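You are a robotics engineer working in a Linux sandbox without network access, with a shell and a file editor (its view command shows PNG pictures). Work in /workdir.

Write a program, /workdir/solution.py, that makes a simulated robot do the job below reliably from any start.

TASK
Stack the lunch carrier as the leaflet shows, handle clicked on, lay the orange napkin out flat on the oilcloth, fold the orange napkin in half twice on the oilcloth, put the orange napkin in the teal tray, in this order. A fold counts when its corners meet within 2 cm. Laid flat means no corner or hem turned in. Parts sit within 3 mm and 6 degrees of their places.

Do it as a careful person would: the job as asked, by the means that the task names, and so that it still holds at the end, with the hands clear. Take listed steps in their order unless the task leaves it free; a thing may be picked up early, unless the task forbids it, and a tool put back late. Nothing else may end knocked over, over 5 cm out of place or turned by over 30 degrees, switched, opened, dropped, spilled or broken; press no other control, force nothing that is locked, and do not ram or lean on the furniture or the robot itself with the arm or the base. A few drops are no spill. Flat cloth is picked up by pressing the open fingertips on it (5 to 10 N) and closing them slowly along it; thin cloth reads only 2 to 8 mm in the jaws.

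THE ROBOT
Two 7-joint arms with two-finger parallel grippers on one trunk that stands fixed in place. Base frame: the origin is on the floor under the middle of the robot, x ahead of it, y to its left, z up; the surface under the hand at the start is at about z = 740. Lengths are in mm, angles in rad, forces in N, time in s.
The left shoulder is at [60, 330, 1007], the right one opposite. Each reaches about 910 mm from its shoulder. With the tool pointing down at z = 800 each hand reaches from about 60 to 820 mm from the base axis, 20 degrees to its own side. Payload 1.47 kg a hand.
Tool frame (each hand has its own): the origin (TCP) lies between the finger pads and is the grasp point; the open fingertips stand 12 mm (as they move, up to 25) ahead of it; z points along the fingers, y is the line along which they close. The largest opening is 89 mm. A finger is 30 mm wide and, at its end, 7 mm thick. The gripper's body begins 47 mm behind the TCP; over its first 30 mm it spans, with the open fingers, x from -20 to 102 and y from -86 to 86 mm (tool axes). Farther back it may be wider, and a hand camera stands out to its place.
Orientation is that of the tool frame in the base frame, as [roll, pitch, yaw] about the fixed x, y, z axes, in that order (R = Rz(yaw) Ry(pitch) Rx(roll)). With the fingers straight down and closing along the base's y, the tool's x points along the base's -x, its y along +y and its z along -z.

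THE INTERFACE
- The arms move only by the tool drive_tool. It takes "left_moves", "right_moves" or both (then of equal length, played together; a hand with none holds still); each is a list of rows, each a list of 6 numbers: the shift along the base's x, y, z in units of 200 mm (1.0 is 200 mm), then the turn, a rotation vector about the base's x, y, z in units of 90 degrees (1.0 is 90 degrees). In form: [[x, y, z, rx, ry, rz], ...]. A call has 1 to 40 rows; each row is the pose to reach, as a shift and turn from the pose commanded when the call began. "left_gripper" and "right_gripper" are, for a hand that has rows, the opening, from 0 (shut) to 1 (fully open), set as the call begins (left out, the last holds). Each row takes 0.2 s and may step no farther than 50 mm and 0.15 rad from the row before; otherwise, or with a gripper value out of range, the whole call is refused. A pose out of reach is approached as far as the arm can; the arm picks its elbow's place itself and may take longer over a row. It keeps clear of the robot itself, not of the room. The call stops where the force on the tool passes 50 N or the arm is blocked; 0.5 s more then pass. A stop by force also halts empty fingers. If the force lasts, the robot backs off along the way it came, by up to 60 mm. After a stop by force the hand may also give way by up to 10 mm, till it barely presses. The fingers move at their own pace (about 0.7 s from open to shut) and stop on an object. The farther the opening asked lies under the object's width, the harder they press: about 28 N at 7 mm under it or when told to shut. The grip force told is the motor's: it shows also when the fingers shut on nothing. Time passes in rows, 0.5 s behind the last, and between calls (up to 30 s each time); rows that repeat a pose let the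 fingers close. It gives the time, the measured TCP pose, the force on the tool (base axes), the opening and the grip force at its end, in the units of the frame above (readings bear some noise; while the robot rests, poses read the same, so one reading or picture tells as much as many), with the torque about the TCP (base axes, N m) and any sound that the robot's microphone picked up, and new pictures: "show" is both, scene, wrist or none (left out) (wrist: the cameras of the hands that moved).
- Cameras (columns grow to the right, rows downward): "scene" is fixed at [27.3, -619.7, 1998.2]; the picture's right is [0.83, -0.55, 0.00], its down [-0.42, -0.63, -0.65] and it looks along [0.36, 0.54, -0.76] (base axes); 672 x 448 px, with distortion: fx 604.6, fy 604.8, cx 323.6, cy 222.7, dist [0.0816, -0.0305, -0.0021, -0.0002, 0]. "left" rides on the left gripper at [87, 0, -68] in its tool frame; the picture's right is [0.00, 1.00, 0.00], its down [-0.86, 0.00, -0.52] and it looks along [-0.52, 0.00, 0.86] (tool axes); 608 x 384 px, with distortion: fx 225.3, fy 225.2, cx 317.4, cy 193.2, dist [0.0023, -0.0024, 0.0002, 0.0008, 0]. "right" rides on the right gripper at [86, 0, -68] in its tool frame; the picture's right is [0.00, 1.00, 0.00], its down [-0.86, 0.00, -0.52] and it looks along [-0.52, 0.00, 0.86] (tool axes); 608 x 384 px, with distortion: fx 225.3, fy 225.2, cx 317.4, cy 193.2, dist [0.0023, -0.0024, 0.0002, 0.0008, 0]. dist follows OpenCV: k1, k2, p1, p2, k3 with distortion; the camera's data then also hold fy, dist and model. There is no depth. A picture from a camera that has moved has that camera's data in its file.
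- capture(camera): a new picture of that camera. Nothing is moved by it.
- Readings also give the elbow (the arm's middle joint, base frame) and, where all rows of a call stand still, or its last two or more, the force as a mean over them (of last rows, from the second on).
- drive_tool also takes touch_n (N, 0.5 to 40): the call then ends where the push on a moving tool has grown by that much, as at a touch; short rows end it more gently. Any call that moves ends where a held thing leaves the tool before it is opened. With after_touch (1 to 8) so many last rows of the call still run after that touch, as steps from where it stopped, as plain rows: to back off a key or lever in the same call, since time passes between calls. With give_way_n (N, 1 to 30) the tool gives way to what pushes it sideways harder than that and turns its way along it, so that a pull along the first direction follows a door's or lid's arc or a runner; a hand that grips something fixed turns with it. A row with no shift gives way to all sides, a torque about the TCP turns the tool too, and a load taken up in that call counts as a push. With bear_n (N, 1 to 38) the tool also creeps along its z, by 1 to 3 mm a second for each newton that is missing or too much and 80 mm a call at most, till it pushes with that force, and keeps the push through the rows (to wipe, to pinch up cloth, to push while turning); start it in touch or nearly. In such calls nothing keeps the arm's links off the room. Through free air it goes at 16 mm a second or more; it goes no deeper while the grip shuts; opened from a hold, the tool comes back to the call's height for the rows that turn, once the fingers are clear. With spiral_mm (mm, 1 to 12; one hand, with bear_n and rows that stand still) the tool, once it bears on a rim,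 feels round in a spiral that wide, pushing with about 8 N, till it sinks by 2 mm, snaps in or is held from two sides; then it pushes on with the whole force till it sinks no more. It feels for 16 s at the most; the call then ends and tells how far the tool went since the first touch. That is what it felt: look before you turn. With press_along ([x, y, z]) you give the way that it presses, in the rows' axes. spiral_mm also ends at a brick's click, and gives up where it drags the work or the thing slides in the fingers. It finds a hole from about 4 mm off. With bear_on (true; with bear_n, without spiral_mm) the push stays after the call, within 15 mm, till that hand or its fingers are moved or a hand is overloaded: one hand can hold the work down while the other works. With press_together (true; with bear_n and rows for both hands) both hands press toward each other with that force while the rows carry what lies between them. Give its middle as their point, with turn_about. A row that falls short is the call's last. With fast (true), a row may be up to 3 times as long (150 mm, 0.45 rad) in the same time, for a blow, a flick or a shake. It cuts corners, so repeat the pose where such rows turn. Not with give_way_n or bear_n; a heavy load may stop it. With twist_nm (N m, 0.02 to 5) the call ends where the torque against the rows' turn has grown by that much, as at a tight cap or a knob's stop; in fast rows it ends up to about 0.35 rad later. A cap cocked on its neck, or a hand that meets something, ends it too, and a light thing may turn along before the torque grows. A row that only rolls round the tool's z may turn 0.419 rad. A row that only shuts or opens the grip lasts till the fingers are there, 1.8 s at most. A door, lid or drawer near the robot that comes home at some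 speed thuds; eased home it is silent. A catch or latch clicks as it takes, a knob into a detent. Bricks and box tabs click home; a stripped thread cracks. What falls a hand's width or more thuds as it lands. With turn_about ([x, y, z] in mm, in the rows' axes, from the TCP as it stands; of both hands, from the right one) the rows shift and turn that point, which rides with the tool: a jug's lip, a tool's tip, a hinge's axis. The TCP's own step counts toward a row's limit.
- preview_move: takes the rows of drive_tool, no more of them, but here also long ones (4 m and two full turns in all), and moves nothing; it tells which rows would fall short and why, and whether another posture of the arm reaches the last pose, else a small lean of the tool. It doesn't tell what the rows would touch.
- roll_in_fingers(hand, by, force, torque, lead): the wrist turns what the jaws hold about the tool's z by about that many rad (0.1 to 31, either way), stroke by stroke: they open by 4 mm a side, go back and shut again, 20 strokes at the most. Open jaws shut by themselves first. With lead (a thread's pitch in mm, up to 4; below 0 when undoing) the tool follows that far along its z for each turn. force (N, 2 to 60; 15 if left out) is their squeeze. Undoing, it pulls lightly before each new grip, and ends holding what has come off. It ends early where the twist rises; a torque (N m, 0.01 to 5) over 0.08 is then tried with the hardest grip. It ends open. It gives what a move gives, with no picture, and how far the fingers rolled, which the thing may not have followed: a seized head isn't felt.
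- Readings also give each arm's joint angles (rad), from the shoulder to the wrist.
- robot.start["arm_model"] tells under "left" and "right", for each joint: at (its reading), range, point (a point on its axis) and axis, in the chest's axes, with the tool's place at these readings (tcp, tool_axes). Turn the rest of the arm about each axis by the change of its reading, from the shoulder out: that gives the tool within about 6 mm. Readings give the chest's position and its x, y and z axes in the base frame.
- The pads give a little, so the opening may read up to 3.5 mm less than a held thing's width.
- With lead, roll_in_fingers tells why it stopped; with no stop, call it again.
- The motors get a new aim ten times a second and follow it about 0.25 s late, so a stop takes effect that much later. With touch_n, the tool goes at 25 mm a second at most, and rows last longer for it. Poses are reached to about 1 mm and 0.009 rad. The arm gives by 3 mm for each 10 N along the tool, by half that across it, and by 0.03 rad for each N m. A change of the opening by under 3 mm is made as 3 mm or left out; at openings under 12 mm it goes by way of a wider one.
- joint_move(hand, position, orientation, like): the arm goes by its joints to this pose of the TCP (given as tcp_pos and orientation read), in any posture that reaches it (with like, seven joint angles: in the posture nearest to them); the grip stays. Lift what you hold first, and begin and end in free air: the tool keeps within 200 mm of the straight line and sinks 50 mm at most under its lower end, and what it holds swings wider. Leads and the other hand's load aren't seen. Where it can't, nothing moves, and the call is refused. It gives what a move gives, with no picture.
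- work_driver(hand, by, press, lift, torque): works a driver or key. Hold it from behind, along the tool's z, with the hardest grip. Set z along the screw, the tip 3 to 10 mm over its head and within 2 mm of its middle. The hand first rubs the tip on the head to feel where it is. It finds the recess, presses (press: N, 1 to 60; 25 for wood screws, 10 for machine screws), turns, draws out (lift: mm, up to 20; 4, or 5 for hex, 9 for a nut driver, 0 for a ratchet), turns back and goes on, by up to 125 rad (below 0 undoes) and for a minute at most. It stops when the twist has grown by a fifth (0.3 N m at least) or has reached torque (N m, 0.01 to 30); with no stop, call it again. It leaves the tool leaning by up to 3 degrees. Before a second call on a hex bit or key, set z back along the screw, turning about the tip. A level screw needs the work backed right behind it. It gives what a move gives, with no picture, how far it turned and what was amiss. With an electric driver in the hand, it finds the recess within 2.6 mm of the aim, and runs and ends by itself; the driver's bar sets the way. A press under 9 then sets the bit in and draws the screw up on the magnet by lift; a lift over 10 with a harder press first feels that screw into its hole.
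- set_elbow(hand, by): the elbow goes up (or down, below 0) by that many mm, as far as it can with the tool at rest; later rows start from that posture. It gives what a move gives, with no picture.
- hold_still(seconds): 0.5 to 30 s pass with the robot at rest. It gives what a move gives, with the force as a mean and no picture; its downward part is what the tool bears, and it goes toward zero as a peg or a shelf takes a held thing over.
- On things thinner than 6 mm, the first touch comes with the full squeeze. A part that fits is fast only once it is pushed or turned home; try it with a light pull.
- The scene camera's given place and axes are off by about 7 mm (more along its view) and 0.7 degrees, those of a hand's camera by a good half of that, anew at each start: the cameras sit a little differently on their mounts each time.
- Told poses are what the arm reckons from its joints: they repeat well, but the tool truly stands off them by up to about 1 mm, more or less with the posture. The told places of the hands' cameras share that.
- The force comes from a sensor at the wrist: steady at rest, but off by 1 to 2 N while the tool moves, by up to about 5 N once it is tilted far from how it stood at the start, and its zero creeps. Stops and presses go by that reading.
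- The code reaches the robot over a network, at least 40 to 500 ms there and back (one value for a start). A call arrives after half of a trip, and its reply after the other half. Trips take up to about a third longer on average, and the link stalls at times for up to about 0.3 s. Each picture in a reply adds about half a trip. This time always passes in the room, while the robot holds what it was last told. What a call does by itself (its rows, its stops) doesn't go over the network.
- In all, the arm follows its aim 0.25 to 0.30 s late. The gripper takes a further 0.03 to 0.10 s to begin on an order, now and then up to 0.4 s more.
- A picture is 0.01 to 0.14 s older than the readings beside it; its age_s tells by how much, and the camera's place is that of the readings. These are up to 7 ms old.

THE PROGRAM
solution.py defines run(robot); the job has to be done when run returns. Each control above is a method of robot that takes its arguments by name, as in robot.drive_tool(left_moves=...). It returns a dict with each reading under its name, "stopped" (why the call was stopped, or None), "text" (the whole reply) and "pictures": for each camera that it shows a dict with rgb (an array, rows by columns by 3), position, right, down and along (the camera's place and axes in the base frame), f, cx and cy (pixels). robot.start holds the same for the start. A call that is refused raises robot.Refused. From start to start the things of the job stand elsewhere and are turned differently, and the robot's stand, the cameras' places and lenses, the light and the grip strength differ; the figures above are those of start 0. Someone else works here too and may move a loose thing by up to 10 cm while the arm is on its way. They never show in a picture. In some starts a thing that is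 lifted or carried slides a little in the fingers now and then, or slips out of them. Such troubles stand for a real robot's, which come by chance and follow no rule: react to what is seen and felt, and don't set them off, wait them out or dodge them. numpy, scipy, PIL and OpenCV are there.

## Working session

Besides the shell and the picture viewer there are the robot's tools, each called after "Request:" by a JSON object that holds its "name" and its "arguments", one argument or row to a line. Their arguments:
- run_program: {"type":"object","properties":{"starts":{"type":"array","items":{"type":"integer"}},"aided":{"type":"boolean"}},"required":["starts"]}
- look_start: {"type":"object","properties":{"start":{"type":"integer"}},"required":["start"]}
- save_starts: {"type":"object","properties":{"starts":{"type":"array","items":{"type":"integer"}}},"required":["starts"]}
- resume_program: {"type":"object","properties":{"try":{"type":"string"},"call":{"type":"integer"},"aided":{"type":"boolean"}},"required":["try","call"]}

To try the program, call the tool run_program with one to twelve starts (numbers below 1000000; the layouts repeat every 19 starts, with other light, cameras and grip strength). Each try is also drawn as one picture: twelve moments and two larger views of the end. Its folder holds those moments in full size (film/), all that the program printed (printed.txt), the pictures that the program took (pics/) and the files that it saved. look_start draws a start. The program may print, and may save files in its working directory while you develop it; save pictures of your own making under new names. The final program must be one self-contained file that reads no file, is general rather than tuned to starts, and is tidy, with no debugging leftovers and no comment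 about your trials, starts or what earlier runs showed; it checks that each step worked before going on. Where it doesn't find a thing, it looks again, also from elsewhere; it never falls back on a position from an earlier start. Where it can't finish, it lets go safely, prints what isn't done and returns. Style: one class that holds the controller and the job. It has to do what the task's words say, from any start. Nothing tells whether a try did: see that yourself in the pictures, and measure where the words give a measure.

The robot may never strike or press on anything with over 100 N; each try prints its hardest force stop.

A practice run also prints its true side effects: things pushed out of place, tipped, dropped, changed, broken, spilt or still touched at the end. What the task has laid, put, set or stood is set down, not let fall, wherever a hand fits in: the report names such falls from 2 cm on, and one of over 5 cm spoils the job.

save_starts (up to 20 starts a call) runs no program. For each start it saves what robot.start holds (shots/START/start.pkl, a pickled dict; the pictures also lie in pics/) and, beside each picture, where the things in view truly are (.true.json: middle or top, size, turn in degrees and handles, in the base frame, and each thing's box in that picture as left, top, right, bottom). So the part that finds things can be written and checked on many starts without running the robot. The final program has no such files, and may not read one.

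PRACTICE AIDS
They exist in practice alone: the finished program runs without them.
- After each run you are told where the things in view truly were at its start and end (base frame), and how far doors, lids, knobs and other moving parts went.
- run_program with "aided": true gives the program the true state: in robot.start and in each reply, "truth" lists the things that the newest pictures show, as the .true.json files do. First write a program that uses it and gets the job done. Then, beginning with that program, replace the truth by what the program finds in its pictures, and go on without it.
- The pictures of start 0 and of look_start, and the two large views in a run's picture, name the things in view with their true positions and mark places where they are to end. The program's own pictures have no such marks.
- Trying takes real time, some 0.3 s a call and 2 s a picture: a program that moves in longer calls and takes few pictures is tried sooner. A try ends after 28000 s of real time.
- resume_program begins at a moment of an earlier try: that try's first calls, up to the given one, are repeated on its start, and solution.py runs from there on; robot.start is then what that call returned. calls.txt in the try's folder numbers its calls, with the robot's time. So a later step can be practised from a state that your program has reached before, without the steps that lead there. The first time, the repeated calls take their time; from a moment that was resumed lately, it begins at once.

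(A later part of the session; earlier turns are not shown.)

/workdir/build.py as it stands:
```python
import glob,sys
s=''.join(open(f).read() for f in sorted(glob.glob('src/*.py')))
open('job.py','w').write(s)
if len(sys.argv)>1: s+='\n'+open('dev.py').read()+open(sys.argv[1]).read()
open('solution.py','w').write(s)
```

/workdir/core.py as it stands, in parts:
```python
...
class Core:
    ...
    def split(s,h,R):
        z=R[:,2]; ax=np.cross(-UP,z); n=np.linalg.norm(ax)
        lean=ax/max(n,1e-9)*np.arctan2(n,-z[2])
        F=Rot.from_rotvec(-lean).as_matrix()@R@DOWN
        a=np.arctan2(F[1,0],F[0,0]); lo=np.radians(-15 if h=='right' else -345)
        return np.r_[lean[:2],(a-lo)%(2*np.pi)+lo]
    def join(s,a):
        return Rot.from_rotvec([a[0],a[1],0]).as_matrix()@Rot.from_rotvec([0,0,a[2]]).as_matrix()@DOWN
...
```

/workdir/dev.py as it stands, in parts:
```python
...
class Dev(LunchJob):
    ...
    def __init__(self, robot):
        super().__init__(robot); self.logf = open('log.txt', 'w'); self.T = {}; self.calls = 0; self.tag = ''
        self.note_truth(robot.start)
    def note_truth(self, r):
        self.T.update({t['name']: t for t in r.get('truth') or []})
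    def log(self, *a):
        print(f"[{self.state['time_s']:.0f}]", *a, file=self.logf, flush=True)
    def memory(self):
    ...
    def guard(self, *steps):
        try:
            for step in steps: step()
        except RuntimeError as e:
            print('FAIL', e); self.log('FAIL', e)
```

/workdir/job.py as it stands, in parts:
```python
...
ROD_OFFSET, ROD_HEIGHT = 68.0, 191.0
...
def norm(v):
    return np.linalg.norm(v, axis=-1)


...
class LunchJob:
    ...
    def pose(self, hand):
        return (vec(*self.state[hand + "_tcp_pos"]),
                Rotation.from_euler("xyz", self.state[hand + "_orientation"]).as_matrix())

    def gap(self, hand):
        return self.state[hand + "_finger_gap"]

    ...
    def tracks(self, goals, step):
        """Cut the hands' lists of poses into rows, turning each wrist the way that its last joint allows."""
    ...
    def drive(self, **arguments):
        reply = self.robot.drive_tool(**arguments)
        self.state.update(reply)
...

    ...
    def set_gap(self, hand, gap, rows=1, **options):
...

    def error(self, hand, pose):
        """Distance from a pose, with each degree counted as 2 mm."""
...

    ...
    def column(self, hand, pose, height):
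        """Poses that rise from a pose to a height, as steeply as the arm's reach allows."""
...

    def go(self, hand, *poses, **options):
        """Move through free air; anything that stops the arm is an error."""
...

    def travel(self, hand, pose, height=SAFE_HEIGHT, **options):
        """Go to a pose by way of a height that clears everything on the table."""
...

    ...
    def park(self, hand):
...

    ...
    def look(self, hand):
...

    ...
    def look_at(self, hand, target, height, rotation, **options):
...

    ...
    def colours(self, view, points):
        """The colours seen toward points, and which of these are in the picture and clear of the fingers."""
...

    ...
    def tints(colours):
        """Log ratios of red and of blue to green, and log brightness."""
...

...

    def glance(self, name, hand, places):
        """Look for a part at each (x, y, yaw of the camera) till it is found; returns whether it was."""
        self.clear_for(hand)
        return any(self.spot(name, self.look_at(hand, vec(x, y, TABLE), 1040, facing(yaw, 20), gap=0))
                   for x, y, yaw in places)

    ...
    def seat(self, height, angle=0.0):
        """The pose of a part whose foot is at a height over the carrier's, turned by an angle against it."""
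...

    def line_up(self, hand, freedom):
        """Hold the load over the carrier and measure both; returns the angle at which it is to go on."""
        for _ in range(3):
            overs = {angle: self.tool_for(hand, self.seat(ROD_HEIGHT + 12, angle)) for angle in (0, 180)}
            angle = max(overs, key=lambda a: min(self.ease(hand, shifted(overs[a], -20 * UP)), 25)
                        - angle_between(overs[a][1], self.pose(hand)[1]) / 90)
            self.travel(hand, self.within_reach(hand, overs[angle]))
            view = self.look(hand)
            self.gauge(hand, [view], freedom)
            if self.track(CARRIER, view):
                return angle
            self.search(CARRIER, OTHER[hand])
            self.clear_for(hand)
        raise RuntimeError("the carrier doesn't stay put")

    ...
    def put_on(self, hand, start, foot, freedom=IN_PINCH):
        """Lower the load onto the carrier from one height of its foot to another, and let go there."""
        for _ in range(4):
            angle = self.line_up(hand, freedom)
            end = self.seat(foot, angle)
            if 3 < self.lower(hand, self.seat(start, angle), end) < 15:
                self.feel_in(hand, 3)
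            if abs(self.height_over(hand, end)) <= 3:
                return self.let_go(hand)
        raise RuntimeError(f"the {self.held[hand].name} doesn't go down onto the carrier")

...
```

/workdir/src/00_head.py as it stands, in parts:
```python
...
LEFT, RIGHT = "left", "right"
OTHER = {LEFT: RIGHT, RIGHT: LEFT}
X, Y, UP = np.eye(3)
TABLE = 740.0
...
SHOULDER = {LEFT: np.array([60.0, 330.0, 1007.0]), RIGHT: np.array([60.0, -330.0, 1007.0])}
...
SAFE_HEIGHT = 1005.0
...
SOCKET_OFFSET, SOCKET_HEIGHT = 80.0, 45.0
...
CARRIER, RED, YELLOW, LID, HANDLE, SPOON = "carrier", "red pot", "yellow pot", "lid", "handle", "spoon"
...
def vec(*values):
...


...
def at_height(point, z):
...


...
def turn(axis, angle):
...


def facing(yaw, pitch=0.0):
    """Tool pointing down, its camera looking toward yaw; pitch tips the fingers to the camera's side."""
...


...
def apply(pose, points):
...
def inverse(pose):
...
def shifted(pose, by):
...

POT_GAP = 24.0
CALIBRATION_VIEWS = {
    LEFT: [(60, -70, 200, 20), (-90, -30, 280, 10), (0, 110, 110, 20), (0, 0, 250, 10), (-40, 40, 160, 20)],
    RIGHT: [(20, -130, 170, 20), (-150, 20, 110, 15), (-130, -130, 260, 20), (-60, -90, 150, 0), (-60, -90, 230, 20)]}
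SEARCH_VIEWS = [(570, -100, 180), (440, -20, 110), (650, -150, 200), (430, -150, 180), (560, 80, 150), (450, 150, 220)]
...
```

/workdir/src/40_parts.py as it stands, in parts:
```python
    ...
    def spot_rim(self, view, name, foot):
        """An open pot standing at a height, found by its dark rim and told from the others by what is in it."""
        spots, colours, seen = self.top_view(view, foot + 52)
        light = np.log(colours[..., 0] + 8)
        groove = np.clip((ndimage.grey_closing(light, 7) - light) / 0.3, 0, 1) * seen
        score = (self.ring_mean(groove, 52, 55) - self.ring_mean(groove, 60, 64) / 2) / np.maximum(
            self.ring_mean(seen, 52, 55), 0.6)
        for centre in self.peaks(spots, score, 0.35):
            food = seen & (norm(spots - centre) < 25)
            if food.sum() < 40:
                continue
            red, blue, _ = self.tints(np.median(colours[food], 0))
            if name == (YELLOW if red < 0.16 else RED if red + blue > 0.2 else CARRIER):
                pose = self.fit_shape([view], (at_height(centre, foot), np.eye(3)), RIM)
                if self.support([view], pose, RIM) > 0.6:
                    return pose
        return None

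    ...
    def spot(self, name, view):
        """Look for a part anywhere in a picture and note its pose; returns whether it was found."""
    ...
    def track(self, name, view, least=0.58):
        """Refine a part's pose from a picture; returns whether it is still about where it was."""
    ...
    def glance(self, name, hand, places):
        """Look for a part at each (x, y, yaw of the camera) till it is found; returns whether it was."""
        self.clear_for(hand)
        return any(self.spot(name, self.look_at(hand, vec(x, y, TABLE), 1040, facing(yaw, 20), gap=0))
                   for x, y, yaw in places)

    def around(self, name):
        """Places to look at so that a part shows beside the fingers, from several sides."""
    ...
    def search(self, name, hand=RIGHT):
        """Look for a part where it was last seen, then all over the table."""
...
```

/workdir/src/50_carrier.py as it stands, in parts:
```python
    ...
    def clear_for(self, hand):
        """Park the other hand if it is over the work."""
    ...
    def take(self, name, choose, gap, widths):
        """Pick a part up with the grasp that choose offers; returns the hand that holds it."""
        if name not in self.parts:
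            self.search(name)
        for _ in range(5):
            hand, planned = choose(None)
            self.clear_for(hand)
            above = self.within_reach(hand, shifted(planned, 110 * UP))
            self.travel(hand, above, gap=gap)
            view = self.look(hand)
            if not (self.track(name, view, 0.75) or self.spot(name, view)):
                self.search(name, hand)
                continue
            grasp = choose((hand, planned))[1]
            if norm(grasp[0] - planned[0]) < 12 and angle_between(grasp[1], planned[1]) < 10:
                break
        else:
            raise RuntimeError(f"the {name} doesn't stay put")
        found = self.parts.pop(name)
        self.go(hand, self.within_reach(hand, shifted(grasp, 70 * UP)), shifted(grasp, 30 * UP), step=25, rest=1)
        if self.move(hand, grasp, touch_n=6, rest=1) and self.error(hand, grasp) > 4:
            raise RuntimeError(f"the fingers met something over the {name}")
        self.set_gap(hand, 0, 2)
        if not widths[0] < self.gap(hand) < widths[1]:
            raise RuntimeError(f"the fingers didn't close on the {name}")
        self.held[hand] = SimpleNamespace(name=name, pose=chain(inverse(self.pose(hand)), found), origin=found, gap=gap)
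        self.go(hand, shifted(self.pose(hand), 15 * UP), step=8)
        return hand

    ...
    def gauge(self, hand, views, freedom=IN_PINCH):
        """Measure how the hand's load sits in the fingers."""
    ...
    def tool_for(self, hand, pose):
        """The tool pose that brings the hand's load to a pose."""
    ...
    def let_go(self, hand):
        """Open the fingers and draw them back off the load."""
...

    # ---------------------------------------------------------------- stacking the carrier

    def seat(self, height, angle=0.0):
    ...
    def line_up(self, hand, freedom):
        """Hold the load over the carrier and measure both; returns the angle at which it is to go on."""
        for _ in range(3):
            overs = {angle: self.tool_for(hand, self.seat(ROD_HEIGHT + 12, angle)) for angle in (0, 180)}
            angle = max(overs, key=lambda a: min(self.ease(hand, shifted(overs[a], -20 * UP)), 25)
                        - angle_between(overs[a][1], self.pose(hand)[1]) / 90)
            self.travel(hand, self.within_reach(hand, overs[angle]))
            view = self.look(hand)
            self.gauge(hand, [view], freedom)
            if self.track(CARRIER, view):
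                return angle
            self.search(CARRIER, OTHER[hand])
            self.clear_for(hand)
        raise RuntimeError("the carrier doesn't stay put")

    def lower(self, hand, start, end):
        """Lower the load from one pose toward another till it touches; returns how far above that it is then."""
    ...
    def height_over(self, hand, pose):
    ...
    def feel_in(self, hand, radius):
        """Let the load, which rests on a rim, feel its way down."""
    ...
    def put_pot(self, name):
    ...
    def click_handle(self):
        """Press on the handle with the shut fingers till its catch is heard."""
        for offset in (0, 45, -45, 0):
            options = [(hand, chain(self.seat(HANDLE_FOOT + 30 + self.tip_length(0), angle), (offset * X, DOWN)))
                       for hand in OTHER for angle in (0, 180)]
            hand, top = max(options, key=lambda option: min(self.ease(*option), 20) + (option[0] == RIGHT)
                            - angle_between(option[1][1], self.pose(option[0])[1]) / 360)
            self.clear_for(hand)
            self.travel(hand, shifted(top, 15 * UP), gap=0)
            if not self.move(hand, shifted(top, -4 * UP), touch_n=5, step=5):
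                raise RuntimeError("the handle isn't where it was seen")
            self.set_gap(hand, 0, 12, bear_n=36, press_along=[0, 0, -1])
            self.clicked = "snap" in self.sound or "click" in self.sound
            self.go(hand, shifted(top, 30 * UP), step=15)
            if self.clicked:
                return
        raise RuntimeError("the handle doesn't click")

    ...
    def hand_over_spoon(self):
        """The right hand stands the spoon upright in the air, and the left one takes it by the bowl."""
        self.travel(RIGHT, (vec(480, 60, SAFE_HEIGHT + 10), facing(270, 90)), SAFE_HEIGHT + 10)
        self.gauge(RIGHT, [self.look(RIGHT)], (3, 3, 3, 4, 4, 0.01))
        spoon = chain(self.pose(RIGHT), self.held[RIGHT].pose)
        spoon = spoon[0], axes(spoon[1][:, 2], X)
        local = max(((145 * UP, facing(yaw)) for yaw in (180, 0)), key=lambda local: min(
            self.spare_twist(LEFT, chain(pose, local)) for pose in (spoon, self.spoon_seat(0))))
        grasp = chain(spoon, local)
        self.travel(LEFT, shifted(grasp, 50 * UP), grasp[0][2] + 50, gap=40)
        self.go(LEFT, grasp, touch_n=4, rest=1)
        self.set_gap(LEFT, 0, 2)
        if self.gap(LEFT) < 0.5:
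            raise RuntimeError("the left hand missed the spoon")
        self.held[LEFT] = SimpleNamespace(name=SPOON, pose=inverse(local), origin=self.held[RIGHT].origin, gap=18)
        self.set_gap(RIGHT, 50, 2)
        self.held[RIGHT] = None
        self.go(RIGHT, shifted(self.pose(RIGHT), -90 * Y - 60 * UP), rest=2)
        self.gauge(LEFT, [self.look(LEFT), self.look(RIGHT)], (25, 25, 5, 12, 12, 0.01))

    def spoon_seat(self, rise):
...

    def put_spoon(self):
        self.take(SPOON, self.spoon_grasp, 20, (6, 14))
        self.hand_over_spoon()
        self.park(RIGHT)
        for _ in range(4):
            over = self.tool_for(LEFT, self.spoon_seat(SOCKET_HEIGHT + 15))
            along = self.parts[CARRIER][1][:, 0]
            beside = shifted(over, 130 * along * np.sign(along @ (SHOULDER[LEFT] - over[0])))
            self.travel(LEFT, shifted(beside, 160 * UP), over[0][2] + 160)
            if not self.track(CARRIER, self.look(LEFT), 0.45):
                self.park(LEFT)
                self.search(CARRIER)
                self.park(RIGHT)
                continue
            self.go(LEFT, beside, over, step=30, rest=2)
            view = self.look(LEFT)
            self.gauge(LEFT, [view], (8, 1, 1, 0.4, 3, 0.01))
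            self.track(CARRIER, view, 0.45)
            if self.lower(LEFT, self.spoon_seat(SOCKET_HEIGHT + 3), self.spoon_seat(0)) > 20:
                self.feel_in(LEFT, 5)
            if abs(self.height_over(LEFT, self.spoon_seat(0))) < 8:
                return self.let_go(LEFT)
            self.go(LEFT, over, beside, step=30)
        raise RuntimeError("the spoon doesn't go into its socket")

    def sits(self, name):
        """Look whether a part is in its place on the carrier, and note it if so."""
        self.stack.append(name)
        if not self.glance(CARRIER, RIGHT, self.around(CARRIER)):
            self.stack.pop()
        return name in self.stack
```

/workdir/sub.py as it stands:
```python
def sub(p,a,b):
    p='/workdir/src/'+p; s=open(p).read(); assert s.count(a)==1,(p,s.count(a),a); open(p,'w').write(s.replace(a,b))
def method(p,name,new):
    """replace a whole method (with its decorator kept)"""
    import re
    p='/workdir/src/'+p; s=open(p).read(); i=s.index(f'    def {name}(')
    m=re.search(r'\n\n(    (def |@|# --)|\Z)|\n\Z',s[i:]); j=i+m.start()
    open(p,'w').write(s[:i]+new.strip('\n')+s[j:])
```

View /workdir/tmp/a.png

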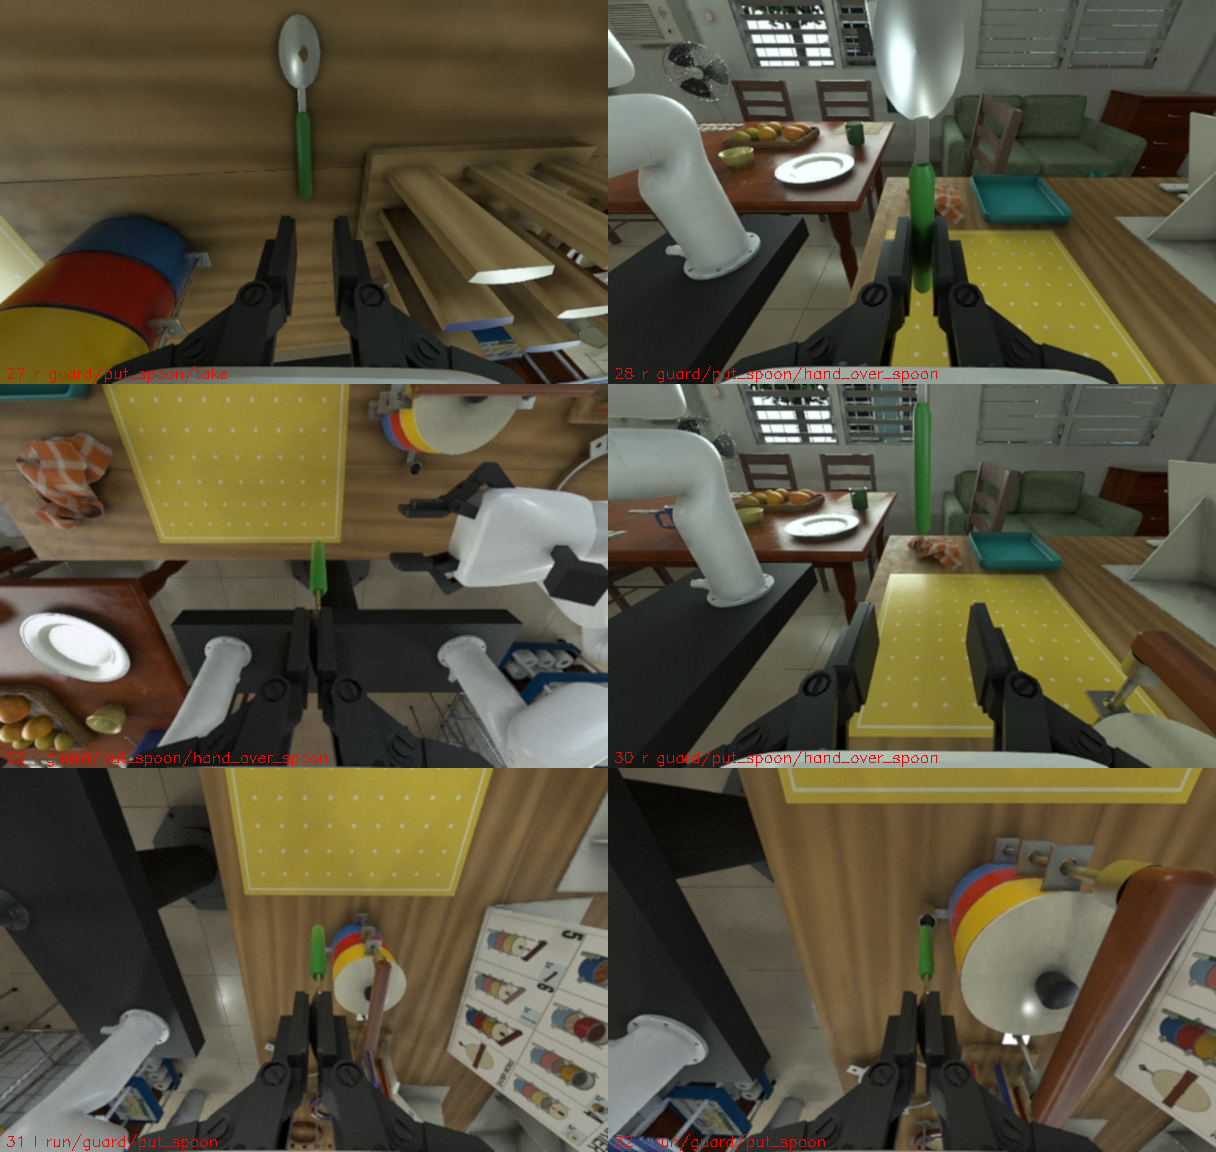

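```bash
cd /workdir && cat > t1.py <<'E'
from sub import *
C='50_carrier.py';P='40_parts.py'
sub(C,'''        if name not in self.parts:
            self.search(name)
        for _ in range(5):
''','''        self.search(name)
        for _ in range(5):
''')
sub(C,'''                continue
            grasp = choose((hand, planned))[1]
''','''                continue
            for neighbour in set(self.parts) & {CARRIER, RED, YELLOW} - {name}:
                self.track(neighbour, view) or self.spot(neighbour, view)
            grasp = choose((hand, planned))[1]
''')
sub(C,'''        found = self.parts.pop(name)
''','')
sub(C,'''            raise RuntimeError(f"the fingers didn't close on the {name}")
''','''            self.set_gap(hand, gap, 2)
            raise RuntimeError(f"the fingers didn't close on the {name}")
        found = self.parts.pop(name)
''')
sub(C,'''    # ---------------------------------------------------------------- stacking the carrier
''','''    def put_back(self, hand):
        """Set the hand's load down where it came from, if it is still in the fingers."""
        held = self.held[hand]
        self.parts[held.name] = held.origin
        if self.gap(hand) > 0.5:
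            self.clear_for(hand)
            self.travel(hand, self.tool_for(hand, shifted(held.origin, 60 * UP)))
            self.lower(hand, shifted(held.origin, 40 * UP), held.origin)
            self.let_go(hand)
        self.held[hand] = None

    # ---------------------------------------------------------------- stacking the carrier
''')
sub(C,'''        self.held[LEFT] = SimpleNamespace(name=SPOON, pose=inverse(local), origin=self.held[RIGHT].origin, gap=18)
''','''        rest = apply(self.oilcloth, (-110, -150, 6)), turn(X, -65) @ turn(UP, 90)
        self.held[LEFT] = SimpleNamespace(name=SPOON, pose=inverse(local), origin=rest, gap=18)
''')
sub(C,'''        self.go(RIGHT, shifted(self.pose(RIGHT), -90 * Y - 60 * UP), rest=2)
        self.gauge(LEFT, [self.look(LEFT), self.look(RIGHT)], (25, 25, 5, 12, 12, 0.01))
''','''        self.go(RIGHT, SPOON_WATCH, rest=2)

    def gauge_spoon(self):
        """Let both cameras measure how the spoon hangs from the left hand."""
        upright = SPOON_WATCH[0] + (0, 110, 20), np.eye(3)
        self.travel(LEFT, self.tool_for(LEFT, upright), 1110)
        if self.error(RIGHT, SPOON_WATCH) > 5:
            self.travel(RIGHT, SPOON_WATCH)
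        self.gauge(LEFT, [self.look(LEFT), self.look(RIGHT)], (25, 25, 5, 12, 12, 0.01))
        self.park(RIGHT)

    def spoon_is_in(self):
        """Whether the left camera sees the green grip go into the socket's mouth."""
        points = apply(self.parts[CARRIER], [(0, SOCKET_OFFSET, SOCKET_HEIGHT + z) for z in (4, 10, -30, -37)])
        red, _, _ = self.tints(self.colours(self.look(LEFT), points)[0])
        return list(red < -0.3) == [True, True, False, False]
''')
sub(C,"(vec(480, 60, SAFE_HEIGHT + 10), facing(270, 90)), SAFE_HEIGHT + 10)","shifted(SPOON_WATCH, (0, 90, 50)), SAFE_HEIGHT + 10)")
sub('00_head.py','''POT_GAP = 24.0
''','''POT_GAP = 24.0
SPOON_WATCH = vec(450, -10, 1010), facing(270, 90)
''')
sub(C,"shifted(SPOON_WATCH, (0, 90, 50)), SAFE_HEIGHT + 10)","shifted(SPOON_WATCH, (0, 90, 30)))")
sub(C,"upright = SPOON_WATCH[0] + (0, 110, 20), np.eye(3)","upright = SPOON_WATCH[0] + (0, 112, -10), np.eye(3)")
method(C,'put_spoon','''
    def put_spoon(self):
        self.take(SPOON, self.spoon_grasp, 20, (6, 14))
        self.hand_over_spoon()
        for _ in range(4):
            self.gauge_spoon()
            over = self.tool_for(LEFT, self.spoon_seat(SOCKET_HEIGHT + 15))
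            along = self.parts[CARRIER][1][:, 0]
            beside = shifted(over, 130 * along * np.sign(along @ (SHOULDER[LEFT] - over[0])))
            self.travel(LEFT, shifted(beside, 160 * UP), over[0][2] + 160)
            if not self.track(CARRIER, self.look(LEFT), 0.45):
                self.search(CARRIER)
                self.park(RIGHT)
                continue
            self.go(LEFT, beside, over, step=30, rest=2)
            self.track(CARRIER, self.look(LEFT), 0.45)
            if self.lower(LEFT, self.spoon_seat(SOCKET_HEIGHT + 3), self.spoon_seat(0)) > 20:
                self.feel_in(LEFT, 5)
            if self.height_over(LEFT, self.spoon_seat(0)) < 15 and self.spoon_is_in():
                return self.let_go(LEFT)
            self.go(LEFT, (at_height(self.pose(LEFT)[0], over[0][2]), over[1]), beside, step=30)
        raise RuntimeError("the spoon doesn't go into its socket")
''')
method(C,'sits','''
    def sits(self, name):
        """Look whether a part is in its place on the carrier, and note it if so."""
        self.stack.append(name)
        if self.glance(CARRIER, RIGHT, self.around(CARRIER) + SEARCH_VIEWS * (name not in self.parts)):
            self.parts.pop(name, None)
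        else:
            self.stack.pop()
        return name in self.stack

    def stack_carrier(self):
        for name in (CARRIER, YELLOW):
            self.search(name)
        for name, put in ((RED, lambda: self.put_pot(RED)), (YELLOW, lambda: self.put_pot(YELLOW)),
                          (LID, self.put_lid), (HANDLE, self.put_handle)):
            self.achieve(f"the {name} isn't on the carrier", put, lambda: self.sits(name))
        self.achieve("the handle isn't clicked on", self.click_handle, lambda: self.clicked)
        self.achieve("the spoon isn't in its socket", self.put_spoon, lambda: SPOON not in self.parts and self.spoon_is_in())
''')
sub(P,'''        self.clear_for(hand)
        return any(self.spot(name, self.look_at(hand, vec(x, y, TABLE), 1040, facing(yaw, 20), gap=0))''','''        self.clear_for(hand)
        return any(self.spot(name, self.look_at(hand, vec(x, y, TABLE), 1040, facing(yaw, 20), gap=0))''')
sub(C,'''            self.search(CARRIER, OTHER[hand])
''','''            self.search(CARRIER, OTHER[hand])
''')
sub(C,'''        for offset in (0, 45, -45, 0):
''','''        self.search(CARRIER)
        for offset in (0, 45, -45):
''')
open('src/90_run.py','w').write('''
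    # ---------------------------------------------------------------- the job

    def achieve(self, lack, step, done, tries=5):
        """Repeat a step till a check shows that it worked; lack says what isn't done otherwise."""
        for _ in range(tries):
            try:
                step()
            except (RuntimeError, self.robot.Refused) as trouble:
                print("Trouble:", trouble)
                self.free_hands()
            if done():
                return
        raise RuntimeError(lack)

    def free_hands(self):
        for hand in OTHER:
            if self.held[hand]:
                self.put_back(hand)
''')
E
python t1.py; cat > exp.py <<'E'
def run(robot):
    j=Dev(robot)
    j.guard(j.calibrate,j.stack_carrier)
    print(j.stack, j.clicked)
E
python build.py exp.py; python -c "import solution"
```

```text
(no output)
```

Request:
{"name": "run_program", "arguments": {
  "starts": [9,12,13,16]
}}

```text
start 9: the program ran to its end; ended at 290 s after 137 calls; force stops 0; side effects: none; picture: runs/013_start9/film.png
truly, at the start (base frame, mm): lunch carrier middle [548.0, 49.0, 835.0], turned -85.0 degrees; red lunch pot middle [372.0, 70.0, 767.0], turned -89.0 degrees; yellow lunch pot middle [702.0, 20.0, 767.0], turned -90.0 degrees; carrier lid middle [461.0, -113.0, 754.0], turned -85.0 degrees; lunch spoon middle [637.0, -163.0, 746.0], turned 90.0 degrees; carrier handle middle [638.0, -110.0, 749.0], turned 2.0 degrees; orange napkin middle [473.0, 607.0, 763.0], its own corners [[509.0, 612.0, 741.0], [501.0, 501.0, 741.0], [527.0, 526.0, 750.0], [441.0, 727.0, 741.0]], 20% lying open; oilcloth top [540.0, 320.0, 740.0], turned -90.0 degrees; lunch tray top [690.0, 640.0, 744.0], turned -90.0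 degrees; white stave middle [568.0, -423.0, 814.0], turned -90.0 degrees; red stave middle [614.0, -423.0, 814.0], turned -90.0 degrees; blue stave middle [660.0, -423.0, 814.0], turned -90.0 degrees; blue stave middle [568.0, -345.0, 814.0], turned -90.0 degrees; white stave middle [614.0, -345.0, 814.0], turned -90.0 degrees; red stave middle [660.0, -345.0, 814.0], turned -90.0 degrees; red stave middle [568.0, -267.0, 814.0], turned -90.0 degrees
truly, at the end (base frame, mm): lunch carrier middle [547.0, 50.0, 835.0], turned -86.0 degrees; red lunch pot middle [563.0, 52.0, 815.0], turned -86.0 degrees; yellow lunch pot middle [563.0, 52.0, 863.0], turned -85.0 degrees; carrier lid middle [564.0, 53.0, 898.0], turned 33.0 degrees; lunch spoon middle [484.0, 45.0, 819.0], turned -86.0 degrees; carrier handle middle [564.0, 52.0, 932.0], turned 94.0 degrees; orange napkin middle [473.0, 607.0, 763.0], its own corners [[509.0, 612.0, 741.0], [501.0, 501.0, 741.0], [527.0, 526.0, 750.0], [441.0, 727.0, 741.0]], 20% lying open; oilcloth top [540.0, 320.0, 740.0], turned -90.0 degrees; lunch tray top [690.0, 640.0, 744.0], turned -90.0 degrees; white stave middle [568.0, -423.0, 814.0], turned -90.0 degrees; blue stave middle [568.0, -345.0, 814.0], turned -90.0 degrees; tension hoop middle [444.0, -334.0, 748.0], turned -60.0 degrees; drum base middle [544.0, -595.0, 840.0], turned -90.0 degrees; blue stave middle [660.0, -423.0, 814.0], turned -90.0 degrees; red stave middle [568.0, -267.0, 814.0], turned -90.0 degrees; red stave middle [660.0, -345.0, 814.0], turned -90.0 degrees
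['carrier', 'red pot', 'yellow pot', 'lid', 'handle'] True

start 12: the program ran to its end; ended at 227 s after 93 calls; force stops 0; side effects: none; picture: runs/013_start12/film.png
truly, at the start (base frame, mm): lunch carrier middle [551.0, 23.0, 835.0], turned 91.0 degrees; red lunch pot middle [391.0, 30.0, 767.0], turned -99.0 degrees; yellow lunch pot middle [702.0, 20.0, 767.0], turned -90.0 degrees; carrier lid middle [470.0, -132.0, 754.0], turned -90.0 degrees; lunch spoon middle [699.0, -185.0, 746.0], turned 99.0 degrees; carrier handle middle [621.0, -107.0, 749.0], turned -9.0 degrees; orange napkin middle [457.0, 603.0, 759.0], its own corners [[503.0, 614.0, 741.0], [500.0, 485.0, 741.0], [505.0, 627.0, 769.0], [373.0, 722.0, 754.0]], 21% lying open; oilcloth top [540.0, 320.0, 740.0], turned -90.0 degrees; lunch tray top [690.0, 640.0, 744.0], turned -90.0 degrees; red stave middle [568.0, -267.0, 814.0], turned -90.0 degrees; blue stave middle [614.0, -267.0, 814.0], turned -90.0 degrees; white stave middle [660.0, -267.0, 814.0], turned -90.0 degrees
truly, at the end (base frame, mm): lunch carrier middle [550.0, 23.0, 835.0], turned 91.0 degrees; red lunch pot middle [533.0, 22.0, 815.0], turned -89.0 degrees; yellow lunch pot middle [532.0, 22.0, 863.0], turned -89.0 degrees; carrier lid middle [532.0, 23.0, 898.0], turned 17.0 degrees; lunch spoon middle [699.0, -185.0, 746.0], turned 99.0 degrees; carrier handle middle [634.0, -100.0, 749.0], turned -21.0 degrees; orange napkin middle [457.0, 603.0, 759.0], its own corners [[503.0, 614.0, 741.0], [500.0, 485.0, 741.0], [505.0, 627.0, 769.0], [373.0, 722.0, 754.0]], 21% lying open; oilcloth top [540.0, 320.0, 740.0], turned -90.0 degrees; lunch tray top [690.0, 640.0, 744.0],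 turned -90.0 degrees; white stave middle [660.0, -267.0, 814.0], turned -90.0 degrees; blue stave middle [614.0, -267.0, 814.0], turned -90.0 degrees; red stave middle [568.0, -267.0, 814.0], turned -90.0 degrees; red stave middle [660.0, -345.0, 814.0], turned -90.0 degrees; white stave middle [614.0, -345.0, 814.0], turned -90.0 degrees; blue stave middle [568.0, -345.0, 814.0], turned -90.0 degrees; leaflet middle [907.0, -94.0, 873.0], turned -91.0 degrees
Trouble: the right arm can't reach its goal: it found no way there; nothing moved
FAIL the right arm was stopped: stopped in row 24 (right hand): the held thing left the tool; the commanded pose is now the measured one
['carrier', 'red pot', 'yellow pot', 'lid'] False

start 13: the program ran to its end; ended at 296 s after 134 calls; force stops 0; side effects: none; picture: runs/013_start13/film.png
truly, at the start (base frame, mm): lunch carrier middle [549.0, 4.0, 835.0], turned -94.0 degrees; red lunch pot middle [385.0, -23.0, 767.0], turned -93.0 degrees; yellow lunch pot middle [701.0, -44.0, 767.0], turned -90.0 degrees; carrier lid middle [470.0, -182.0, 754.0], turned -90.0 degrees; lunch spoon middle [637.0, -213.0, 746.0], turned 90.0 degrees; carrier handle middle [658.0, -164.0, 749.0], turned -175.0 degrees; orange napkin middle [442.0, 609.0, 764.0], its own corners [[485.0, 614.0, 740.0], [445.0, 507.0, 741.0], [464.0, 603.0, 799.0], [395.0, 708.0, 743.0]], 19% lying open; oilcloth top [540.0, 270.0, 740.0], turned -90.0 degrees; lunch tray top [690.0, 590.0, 744.0], turned -90.0 degrees; teal tray middle [690.0, 590.0, 755.0], turned -90.0 degrees
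truly, at the end (base frame, mm): lunch carrier middle [549.0, 4.0, 835.0], turned -94.0 degrees; red lunch pot middle [565.0, 4.0, 815.0], turned -94.0 degrees; yellow lunch pot middle [565.0, 4.0, 863.0], turned -94.0 degrees; carrier lid middle [566.0, 5.0, 898.0], turned 17.0 degrees; lunch spoon middle [486.0, 8.0, 819.0], turned -93.0 degrees; carrier handle middle [566.0, 3.0, 932.0], turned 86.0 degrees; orange napkin middle [442.0, 609.0, 764.0], its own corners [[485.0, 614.0, 740.0], [445.0, 507.0, 741.0], [464.0, 603.0, 799.0], [395.0, 708.0, 743.0]], 19% lying open; oilcloth top [540.0, 270.0, 740.0], turned -90.0 degrees; white stave middle [568.0, -473.0, 814.0], turned -90.0 degrees; blue stave middle [568.0, -395.0, 814.0], turned -90.0 degrees; tension hoop middle [444.0, -383.0, 748.0], turned -60.0 degrees; red stave middle [568.0, -317.0, 814.0], turned -90.0 degrees; blue stave middle [660.0, -473.0, 814.0], turned -90.0 degrees; blue stave middle [614.0, -317.0, 814.0], turned -90.0 degrees; red stave middle [660.0, -395.0, 814.0], turned -90.0 degrees; drum base middle [544.0, -645.0, 840.0], turned -90.0 degrees
['carrier', 'red pot', 'yellow pot', 'lid', 'handle'] True

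start 16: the program ran to its end; ended at 242 s after 129 calls; force stops 0; side effects: none; picture: runs/013_start16/film.png
truly, at the start (base frame, mm): lunch carrier middle [555.0, -4.0, 835.0], turned 92.0 degrees; red lunch pot middle [381.0, -71.0, 767.0], turned -93.0 degrees; yellow lunch pot middle [702.0, -80.0, 767.0], turned -90.0 degrees; carrier lid middle [482.0, -228.0, 754.0], turned -93.0 degrees; lunch spoon middle [655.0, -247.0, 746.0], turned 93.0 degrees; carrier handle middle [681.0, -189.0, 755.0], turned -4.0 degrees; orange napkin middle [445.0, 478.0, 768.0], its own corners [[483.0, 483.0, 740.0], [475.0, 366.0, 741.0], [501.0, 477.0, 758.0], [398.0, 584.0, 754.0]], 18% lying open; oilcloth top [540.0, 220.0, 740.0], turned -90.0 degrees; lunch tray top [690.0, 540.0, 744.0], turned -90.0 degrees
truly, at the end (base frame, mm): lunch carrier middle [553.0, -2.0, 835.0], turned 92.0 degrees; red lunch pot middle [534.0, -2.0, 815.0], turned -88.0 degrees; yellow lunch pot middle [534.0, -2.0, 863.0], turned -88.0 degrees; carrier lid middle [535.0, -1.0, 898.0], turned 18.0 degrees; lunch spoon middle [616.0, -1.0, 819.0], turned 92.0 degrees; carrier handle middle [536.0, -3.0, 932.0], turned 92.0 degrees; orange napkin middle [445.0, 478.0, 768.0], its own corners [[483.0, 483.0, 740.0], [475.0, 366.0, 741.0], [501.0, 477.0, 758.0], [398.0, 584.0, 754.0]], 18% lying open; oilcloth top [540.0, 220.0, 740.0], turned -90.0 degrees; lunch tray top [690.0, 540.0, 744.0], turned -90.0 degrees; blue stave middle [568.0, -445.0, 814.0], turned -90.0 degrees; white stave middle [568.0, -523.0, 814.0], turned -90.0 degrees; red stave middle [568.0, -367.0, 814.0], turned -90.0 degrees; tension hoop middle [444.0, -434.0, 748.0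], turned -60.0 degrees; white stave middle [614.0, -445.0, 814.0], turned -90.0 degrees; red stave middle [614.0, -523.0, 814.0], turned -90.0 degrees; red stave middle [660.0, -445.0, 814.0], turned -90.0 degrees
['carrier', 'red pot', 'yellow pot', 'lid', 'handle'] True
```

```bash
cd /workdir && J=1 W=190 ./lg 013_start12 200 | grep -v LOOK; echo; J=1 ./lg 013_start9 160 215 | grep -v "LOOK\|look_at" | cut -c1-170
```

```text
[200] take/set_gap r 2 [654.3 -120.2 766.8] F [-0.2 0.6 0.2] gap 15.9 j [0.1 0.8 0.3 1.5 -0.3 0.9 -2.5]
[201] put_handle/take r 2 [654.7 -120.5 781.7] F [-0.3 0.6 -0.2] gap 15.9 j [0.1 0.8 0.3 1.5 -0.3 0.9 -2.5]
[208] line_up/travel r 31 [581.7 -29.4 1004.5] F [-0.2 1.4 0. ] gap 15.9 j [0.5 0.1 0.1 2.1 -1.1 0.5 0.8]
[215] line_up/travel r 26 [517.5 51.1 1006.3] F [-0.8 1.2 0.9] gap 15.9 j [-0.3 1.5 1.6 2.3 -3.1 2. 3.1]
[215] text: right hand out of reach, approached as far as the arm can: row 23 (row 23: joint 5, 7 at its end (1 is at the shoulder); short by 5.0 mm and 0.105 rad)
[221] put_back/travel r 25 [591.3 -40.9 1005.9] F [-0.4 1.1 0.3] gap 15.9 j [-0.6 1.3 1.9 2. -1.9 1.6 0.4]
[227] put_back/travel r 28 [653.3 -119. 915.4] F [-0.1 0.7 0.3] gap 0.0 STOP the held thing left the tool; the commanded pose is now the j [-0.4 1.4 1.8 1.3 -1.5 1.8 -2.1]
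[227] text: heard: thud
[227] FAIL the right arm was stopped: stopped in row 24 (right hand): the held thing left the tool; the commanded pose is now the measured one

[160] put_handle/take r 2 [603.5 -119.3 767.2] F [0.1 -0.4 0.1] gap 30.1 {'touch_n': 6} j [0.5 0.6 -0.2 1.8 0.2 0.8 0.2]
[161] take/set_gap r 2 [603.5 -119.3 767.3] F [0. -0.1 0.2] gap 16.1 j [0.5 0.6 -0.2 1.8 0.2 0.8 0.2]
[162] put_handle/take r 2 [603.4 -119.8 781.8] F [0.1 0. -0.9] gap 16.1 j [0.5 0.6 -0.2 1.7 0.2 0.8 0.2]
[170] line_up/travel r 34 [549. 12.2 964.5] F [-0.7 -1.6 -1.3] gap 16.1 j [1. 0.3 -0.1 2.3 -2.3 1.1 1.1]
[170] gauge handle [-0. -0.1 1.6] [-0. 0.2 0. ] support 0.99
[170] track carrier False [564.4 47.5 740. ] 94.9 support 0.44 seen 92/140
[177] park/travel r 28 [419.7 -479.9 1024.6] F [0.3 -0.3 -0.5] gap 16.1 j [0.7 -0.6 -0.9 2.2 -0.4 1.4 0. ]
[180] spot carrier True [563.6 49.4 740. ] 95.1 [0. -0. 1.]
[183] park/travel l 12 [420. 479.9 1025.4] F [0.4 0. -0.2] gap 0.0 j [-0.2 -0.3 -0.1 2.2 -0. 1.3 -0.4]
[190] line_up/travel r 28 [548.1 14. 963.7] F [-0.6 -0.7 -1.1] gap 16.1 j [0.8 0.3 0. 2.3 -2.3 1.2 1.1]
[190] gauge handle [0. -0.2 -0.5] [-0. -0.1 -0. ] support 0.99
[190] track carrier True [564.5 49.4 740.3] 95.2 support 0.60 seen 93/140
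[191] put_on/lower r 3 [549.3 13.9 958.3] F [-0.6 -1.1 -1. ] gap 16.1 j [0.8 0.3 0. 2.3 -2.3 1.2 1.1]
[193] put_on/lower r 3 [549.4 13. 948.1] F [-1.3 -1.6 -1.3] gap 16.1 {'touch_n': 4} STOP the force on the tool changed by as much as was asked; the j [0.8 0.3 0. 2.3 -2.3
[211] put_on/feel_in r 2 [548.3 14. 940.6] F [-1.8 -5.6 6.4] gap 16.1 {'bear_n': 6, 'spiral_mm': 3, 'press_along': [0, 0, -1]} j [0.8 0.3 0. 2.3 -2.3 1.2 1.2]
[211] text: the right tool went since the first touch: [-1.1, 1.0, -0.2]
[213] let_go/set_gap r 2 [548.2 14. 940.7] F [-0.6 -1.5 -0.8] gap 30.1 j [0.8 0.3 0. 2.3 -2.3 1.2 1.2]
[214] put_on/let_go r 3 [487.6 10.5 934.7] F [-0.5 -1.6 -1. ] gap 30.1 j [0.9 0.2 0.1 2.4 -2.2 1.3 1.2]
```

```bash
cd /workdir && for r in 9 12 13 16; do echo == $r; grep "carrier True\|carrier False\|gauge\|feel_in\|heard" runs/013_start$r/log.txt | sed 's/  */ /g;s/\[0\. .*//;s/\[-0\. .*//;s/carrier //;s/support//;s/F .*//' | tr '\n' ';' | cut -c1-1500; echo; done; grep -n "" runs/013_start12/calls.txt | sed -n 84,90p
```

```text
== 9
[47] spot True [564.5 48.9 740. ] 94.8 ;[56] track True [564.8 49.1 740. ] 95.0  0.81 seen 134/228;[66] gauge red pot [-0.7 -0.1 -1.1] [0.6 0.1 0.2]  0.93;[66] track True [565.1 49.5 740.1] 95.0  0.70 seen 124/228;[82] spot True [563.9 49.4 740.2] 94.7 ;[89] track True [563.7 49.6 740.1] 94.9  0.82 seen 105/196;[99] gauge yellow pot [-0.6 1.6 -0.7] [0.2 0.3 0.5]  0.96;[99] track True [563.3 49.9 740.2] 94.5  0.82 seen 90/196;[112] spot True [563.8 49.1 740.2] 95.0 [ 0. -0. 1.];[122] track False [563.8 49.1 740.2] 95.0  0.25 seen 16/176;[122] spot False;[135] gauge lid [ 1.3 -0.7 -0.3] [ 0. 0.2 -0. ]  0.93;[135] track True [565.3 49.6 740.3] 94.9  0.92 seen 75/176;[151] spot True [563.9 49.7 740. ] 95.0 [ 0. -0. 1.];[156] track True [564.4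 47.5 740. ] 94.9  0.80 seen 36/140;[170] gauge handle ;[170] track False [564.4 47.5 740. ] 94.9  0.44 seen 92/140;[180] spot True [563.6 49.4 740. ] 95.1 [ 0. -0. 1.];[190] gauge handle [ 0. -0.2 -0.5] ;[190] track True [564.5 49.4 740.3] 95.2  0.60 seen 93/140;[211] put_on/feel_in r 2 [548.3 14. 940.6] ;[220] spot True [563.3 51.4 740.1] 94.2 [ 0. -0. 1.];[222] spot True [563.2 51.5 740.1] 94.2 [ 0. -0. 1.];[232] text: heard: snap;[240] track False [563.2 51.5 740.1] 94.2  0.14 seen 11/144;[240] spot False;[254] gauge spoon [-2.1 -0.9 0.4] [1.3 0.8 0. ]  0.88;[267] gauge_spoon/travel l 3 [ 450.2 101.8 1144.5] ;[267] LOOK 032 left achieve/put_spoon/gauge_spoon;[267] LOOK 033 right achieve/put_spoon/gauge_spoon;[267] gauge spoon [-1.2 -2.6 1

== 12
[52] spot True [533.9 21.3 740. ] -88.5 ;[71] track True [533.8 21.2 740. ] -88.9  0.88 seen 136/228;[83] gauge red pot [-0.7 -0.1 -0.9] [ 0.5 0.2 -0.1]  0.93;[83] track True [534.3 21.1 740. ] -88.8  0.66 seen 108/228;[100] spot True [534. 21.2 740.2] -88.8 ;[110] track True [534.7 21.4 740.1] -88.8  0.78 seen 112/196;[122] gauge yellow pot [-0.4 -1.7 -5.6] [-0.2 0.4 3.3]  0.99;[122] track True [534.4 21. 740.1] -88.3  0.72 seen 81/196;[139] spot True [532.3 21.1 740.2] -88.8 ;[152] track False [532.3 21.1 740.2] -88.8  0.31 seen 68/176;[152] spot False;[166] gauge lid [ 0.1 -0.1 -0.1] [ 0. 0.2 -0. ]  0.93;[166] track True [533. 21.3 740.2] -88.8  0.77 seen 67/176;[180] spot True [532.5 21.7 740. ] -88.9 ;[192] track False [532.5 21.7 740. ] -88.9  0.14 seen 16/140;[192] spot False;[227] text: heard: thud;

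== 13
[51] spot True [566.8 1.6 740. ] 86.5 ;[69] track True [566.3 2.3 740. ] 87.2  0.82 seen 95/228;[81] gauge red pot [-1.8 -1.4 -2.2] [-0.1 0.8 -0.3]  0.89;[81] track True [566.7 1.9 740. ] 86.5  0.84 seen 126/228;[99] spot True [565.5 2.5 740.1] 86.3 ;[107] track True [565. 2.3 740.1] 86.7  0.81 seen 103/196;[118] gauge yellow pot [ 0.1 1. -0.8] [-0.2 -0.1 0.7]  0.96;[118] track True [565.4 2.9 740.1] 86.4  0.90 seen 77/196;[137] spot True [565.1 2.1 740.1] 86.5 [ 0. -0. 1.];[144] track False [565.1 2.1 740.1] 86.5  0.14 seen 16/176;[144] spot False;[158] gauge lid [ 0.2 0.2 -0.9] ;[158] track True [565.2 2.3 740.1] 86.5  0.89 seen 70/176;[172] spot True [565.2 3.4 739.9] 86.5 [ 0. -0. 1.];[178] track False [565.2 3.4 739.9] 86.5  0.18 seen 14/140;[178] spot False;[198] gauge handle ;[198] track True [566.1 4.6 740.1] 86.1  0.74 seen 75/140;[212] spot True [565.5 3.1 740. ] 86.5 [ 0. -0. 1.];[214] spot True [565.5 2.8 739.9] 86.5 [ 0. -0. 1.];[230] text: heard: snap;[239] track False [565.5 2.8 739.9] 86.5  0.08 seen 6/144;[239] spot False;[255] gauge spoon [-1.2 0. 0.2] [2. 0.7 0. ]  0.99;[270] gauge_spoon/travel l 3 [ 449.4 102. 1145. ] ;[270] LOOK 030 left achieve/put_spoon/gauge_spoon;[270] LOOK 031 right achieve/put_spoon/gauge_spoon;[270] gauge spoon [-0.7 -2.7 0.4] [-0.7 -0.2 0. ]  0.98;[281] track True [566.1 4.1 739.9] 86.6  0.77 seen 105/144;[285] track True [567.2 4. 740. ] 86.2  0.62 seen 115/144;

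== 16
[41] spot True [538.3 -4.9 740. ] -87.6 ;[55] track True [536.8 -4.9 740. ] -87.1  0.81 seen 85/228;[64] gauge red pot [-0.2 -0.5 -1.3] [ 0.3 -0.2 0.1]  0.98;[64] track True [536.8 -4.6 740. ] -87.8  0.83 seen 108/228;[79] spot True [536.2 -3.9 740.1] -87.9 ;[86] track True [535.8 -4.8 740.1] -87.6  0.77 seen 119/196;[95] gauge yellow pot [-0.7 -1.5 -1.5] [ 0.3 -0.1 -0. ]  1.00;[95] track True [535.1 -4.1 740.1] -87.6  0.82 seen 84/196;[108] spot True [535.8 -4.2 740.2] -87.9 ;[113] track False [535.8 -4.2 740.2] -87.9  0.11 seen 16/176;[113] spot False;[125] gauge lid [-0.5 1.1 0.4] [ 0.1 -0.1 0. ]  0.96;[125] track True [535.3 -4.5 740.2] -88.1  0.85 seen 74/176;[136] spot True [535.9 -3.7 740. ] -88.0 ;[140] track False [535.9 -3.7 740. ] -88.0  0.37 seen 16/140;[140] spot False;[151] gauge handle [-0.3 0.6 0.8] [-0.1 -2.6 0. ]  1.00;[151] track True [535.6 -4.3 740. ] -88.0  0.93 seen 56/140;[172] put_on/feel_in r 2 [536.1 -0.6 953.3] ;[179] spot True [535.3 -2.5 739.9] -87.9 ;[180] spot True [535.2 -2.8 739.9] -87.9 ;[189] text: heard: snap;[197] track False [535.2 -2.8 739.9] -87.9  0.00 seen 0/144;[197] spot False;[210] gauge spoon [-0.2 1. -0.2] [2. 0.7 0. ]  0.95;[222] gauge_spoon/travel l 3 [ 450.3 101.9 1145.5] ;[222] LOOK 030 left achieve/put_spoon/gauge_spoon;[222] LOOK 031 right achieve/put_spoon/gauge_spoon;[222] gauge spoon [-0.1 -2.3 -0.2] [ 1.1 0. -0. ]  0.98;[232] track True [536. -1.4 739.9] -88.2  0.77 seen 73/144;[235] track True [535.8 -0.4 740.1] -87.9

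84:84 192.8 s capture
85:85 195.2 s drive_tool
86:86 197.6 s drive_tool
87:87 199.5 s drive_tool
88:88 201.1 s drive_tool
89:89 208.3 s drive_tool
90:90 214.8 s drive_tool
```

```bash
cd /workdir && cat > build.py <<'E'
import glob,sys,pickle,base64
s=''.join(open(f).read() for f in sorted(glob.glob('src/*.py')))
open('job.py','w').write(s)
mem='MEM=None\n'
if len(sys.argv)>2:
    run,n=sys.argv[2],int(sys.argv[3]); sh=pickle.load(open(f'runs/{run}/shot_{n:03d}.pkl','rb'))
    mem='MEM=%r\n'%base64.b64encode(pickle.dumps((sh['memory'],sh['state'])))
    t=sh['state']['time_s']; print([l.strip() for l in open(f'runs/{run}/calls.txt') if 'capture' in l and 0<=float(l.split()[1])-t<3], sh['who'])
if len(sys.argv)>1: s+='\n'+open('dev.py').read()+mem+open(sys.argv[1]).read()
open('solution.py','w').write(s)
E
python - <<'E'
s=open('/workdir/dev.py').read()
s=s.replace("        self.note_truth(robot.start)\n","""        self.note_truth(robot.start)
        if MEM:
            import base64
            m, st = pickle.loads(base64.b64decode(MEM)); vars(self).update(m); self.state = {**st, **robot.start}; self.count = 0
""")
open('/workdir/dev.py','w').write(s)
E
cat > t1.py <<'E'
from sub import *
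C='50_carrier.py';P='40_parts.py'
sub(C,'''                self.track(neighbour, view) or self.spot(neighbour, view)
''','''                self.notice(neighbour, view)
''')
sub(P,'''    def glance(self''','''    def notice(self, name, view):
        """Note a part's new place if a picture happens to show that it has been moved."""
        known = self.parts[name]
        if self.spot(name, view) and norm(self.parts[name][0] - known[0]) < 5:
            self.parts[name] = known

    def glance(self''')
method(C,'feel_in','''
    def feel_in(self, hand, end, radius):
        """Push the load, which has touched short of its end pose, on lightly; on a rim, let it feel its way."""
        for search in ({}, {"spiral_mm": radius}):
            if self.height_over(hand, end) > 3:
                self.drive(**{hand + "_moves": [[0.0] * 6] * 8}, bear_n=7, press_along=[0, 0, -1], **search)
''')
sub(C,'''            if 3 < self.lower(hand, self.seat(start, angle), end) < 15:
                self.feel_in(hand, 3)
''','''            if self.lower(hand, self.seat(start, angle), end) < 15:
                self.feel_in(hand, end, 3)
''')
sub(C,'''            if self.lower(LEFT, self.spoon_seat(SOCKET_HEIGHT + 3), self.spoon_seat(0)) > 20:
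                self.feel_in(LEFT, 5)
''','''            if self.lower(LEFT, self.spoon_seat(SOCKET_HEIGHT + 3), self.spoon_seat(0)) > 10:
                self.feel_in(LEFT, self.spoon_seat(0), 5)
''')
sub(C,'''            if self.track(CARRIER, view):
                return angle''','''            if self.track(CARRIER, view, 0.5):
                return angle''')
E
python t1.py; grep "LOOK" runs/013_start12/log.txt | tail -3; cat > exp.py <<'E'
def run(robot):
    j=Dev(robot)
    hand=j.take(HANDLE, j.handle_grasp, 30, (10, 22))
    for angle in (0,180):
        goal=j.tool_for(hand,j.seat(ROD_HEIGHT+12,angle))
        if goal[1][0,2]<0: continue
        tr=j.tracks({hand:j.column(hand,j.pose(hand),1005)+[goal]},90)[hand]; o=j.pose(hand)
        rows=[np.r_[(p-o[0])/200,Rotation.from_matrix(r@o[1].T).as_rotvec()/(np.pi/2)].tolist() for p,r in tr[::2]]
        r=robot.preview_move(right_moves=rows); print(len(rows),goal[1],{k:v for k,v in r.items() if k not in j.state or k in('text','stopped')})
        r=robot.preview_move(right_moves=rows[:4]); print({k:v for k,v in r.items() if k not in j.state or k in('text','stopped')})
    print(robot.start.get('arm_model') or j.state['arm_model'])
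E
python build.py exp.py 013_start12 $(ls runs/013_start12/shot_* | tail -1 | grep -o "[0-9]*\.pkl" | sed 's/^0*//;s/.pkl//')
```

```text
[180] LOOK 022 right glance/<genexpr>/look_at
[183] LOOK 023 right glance/<genexpr>/look_at
[192] LOOK 024 right achieve/put_handle/take
['84 192.8 s capture'] achieve/put_handle/take
```

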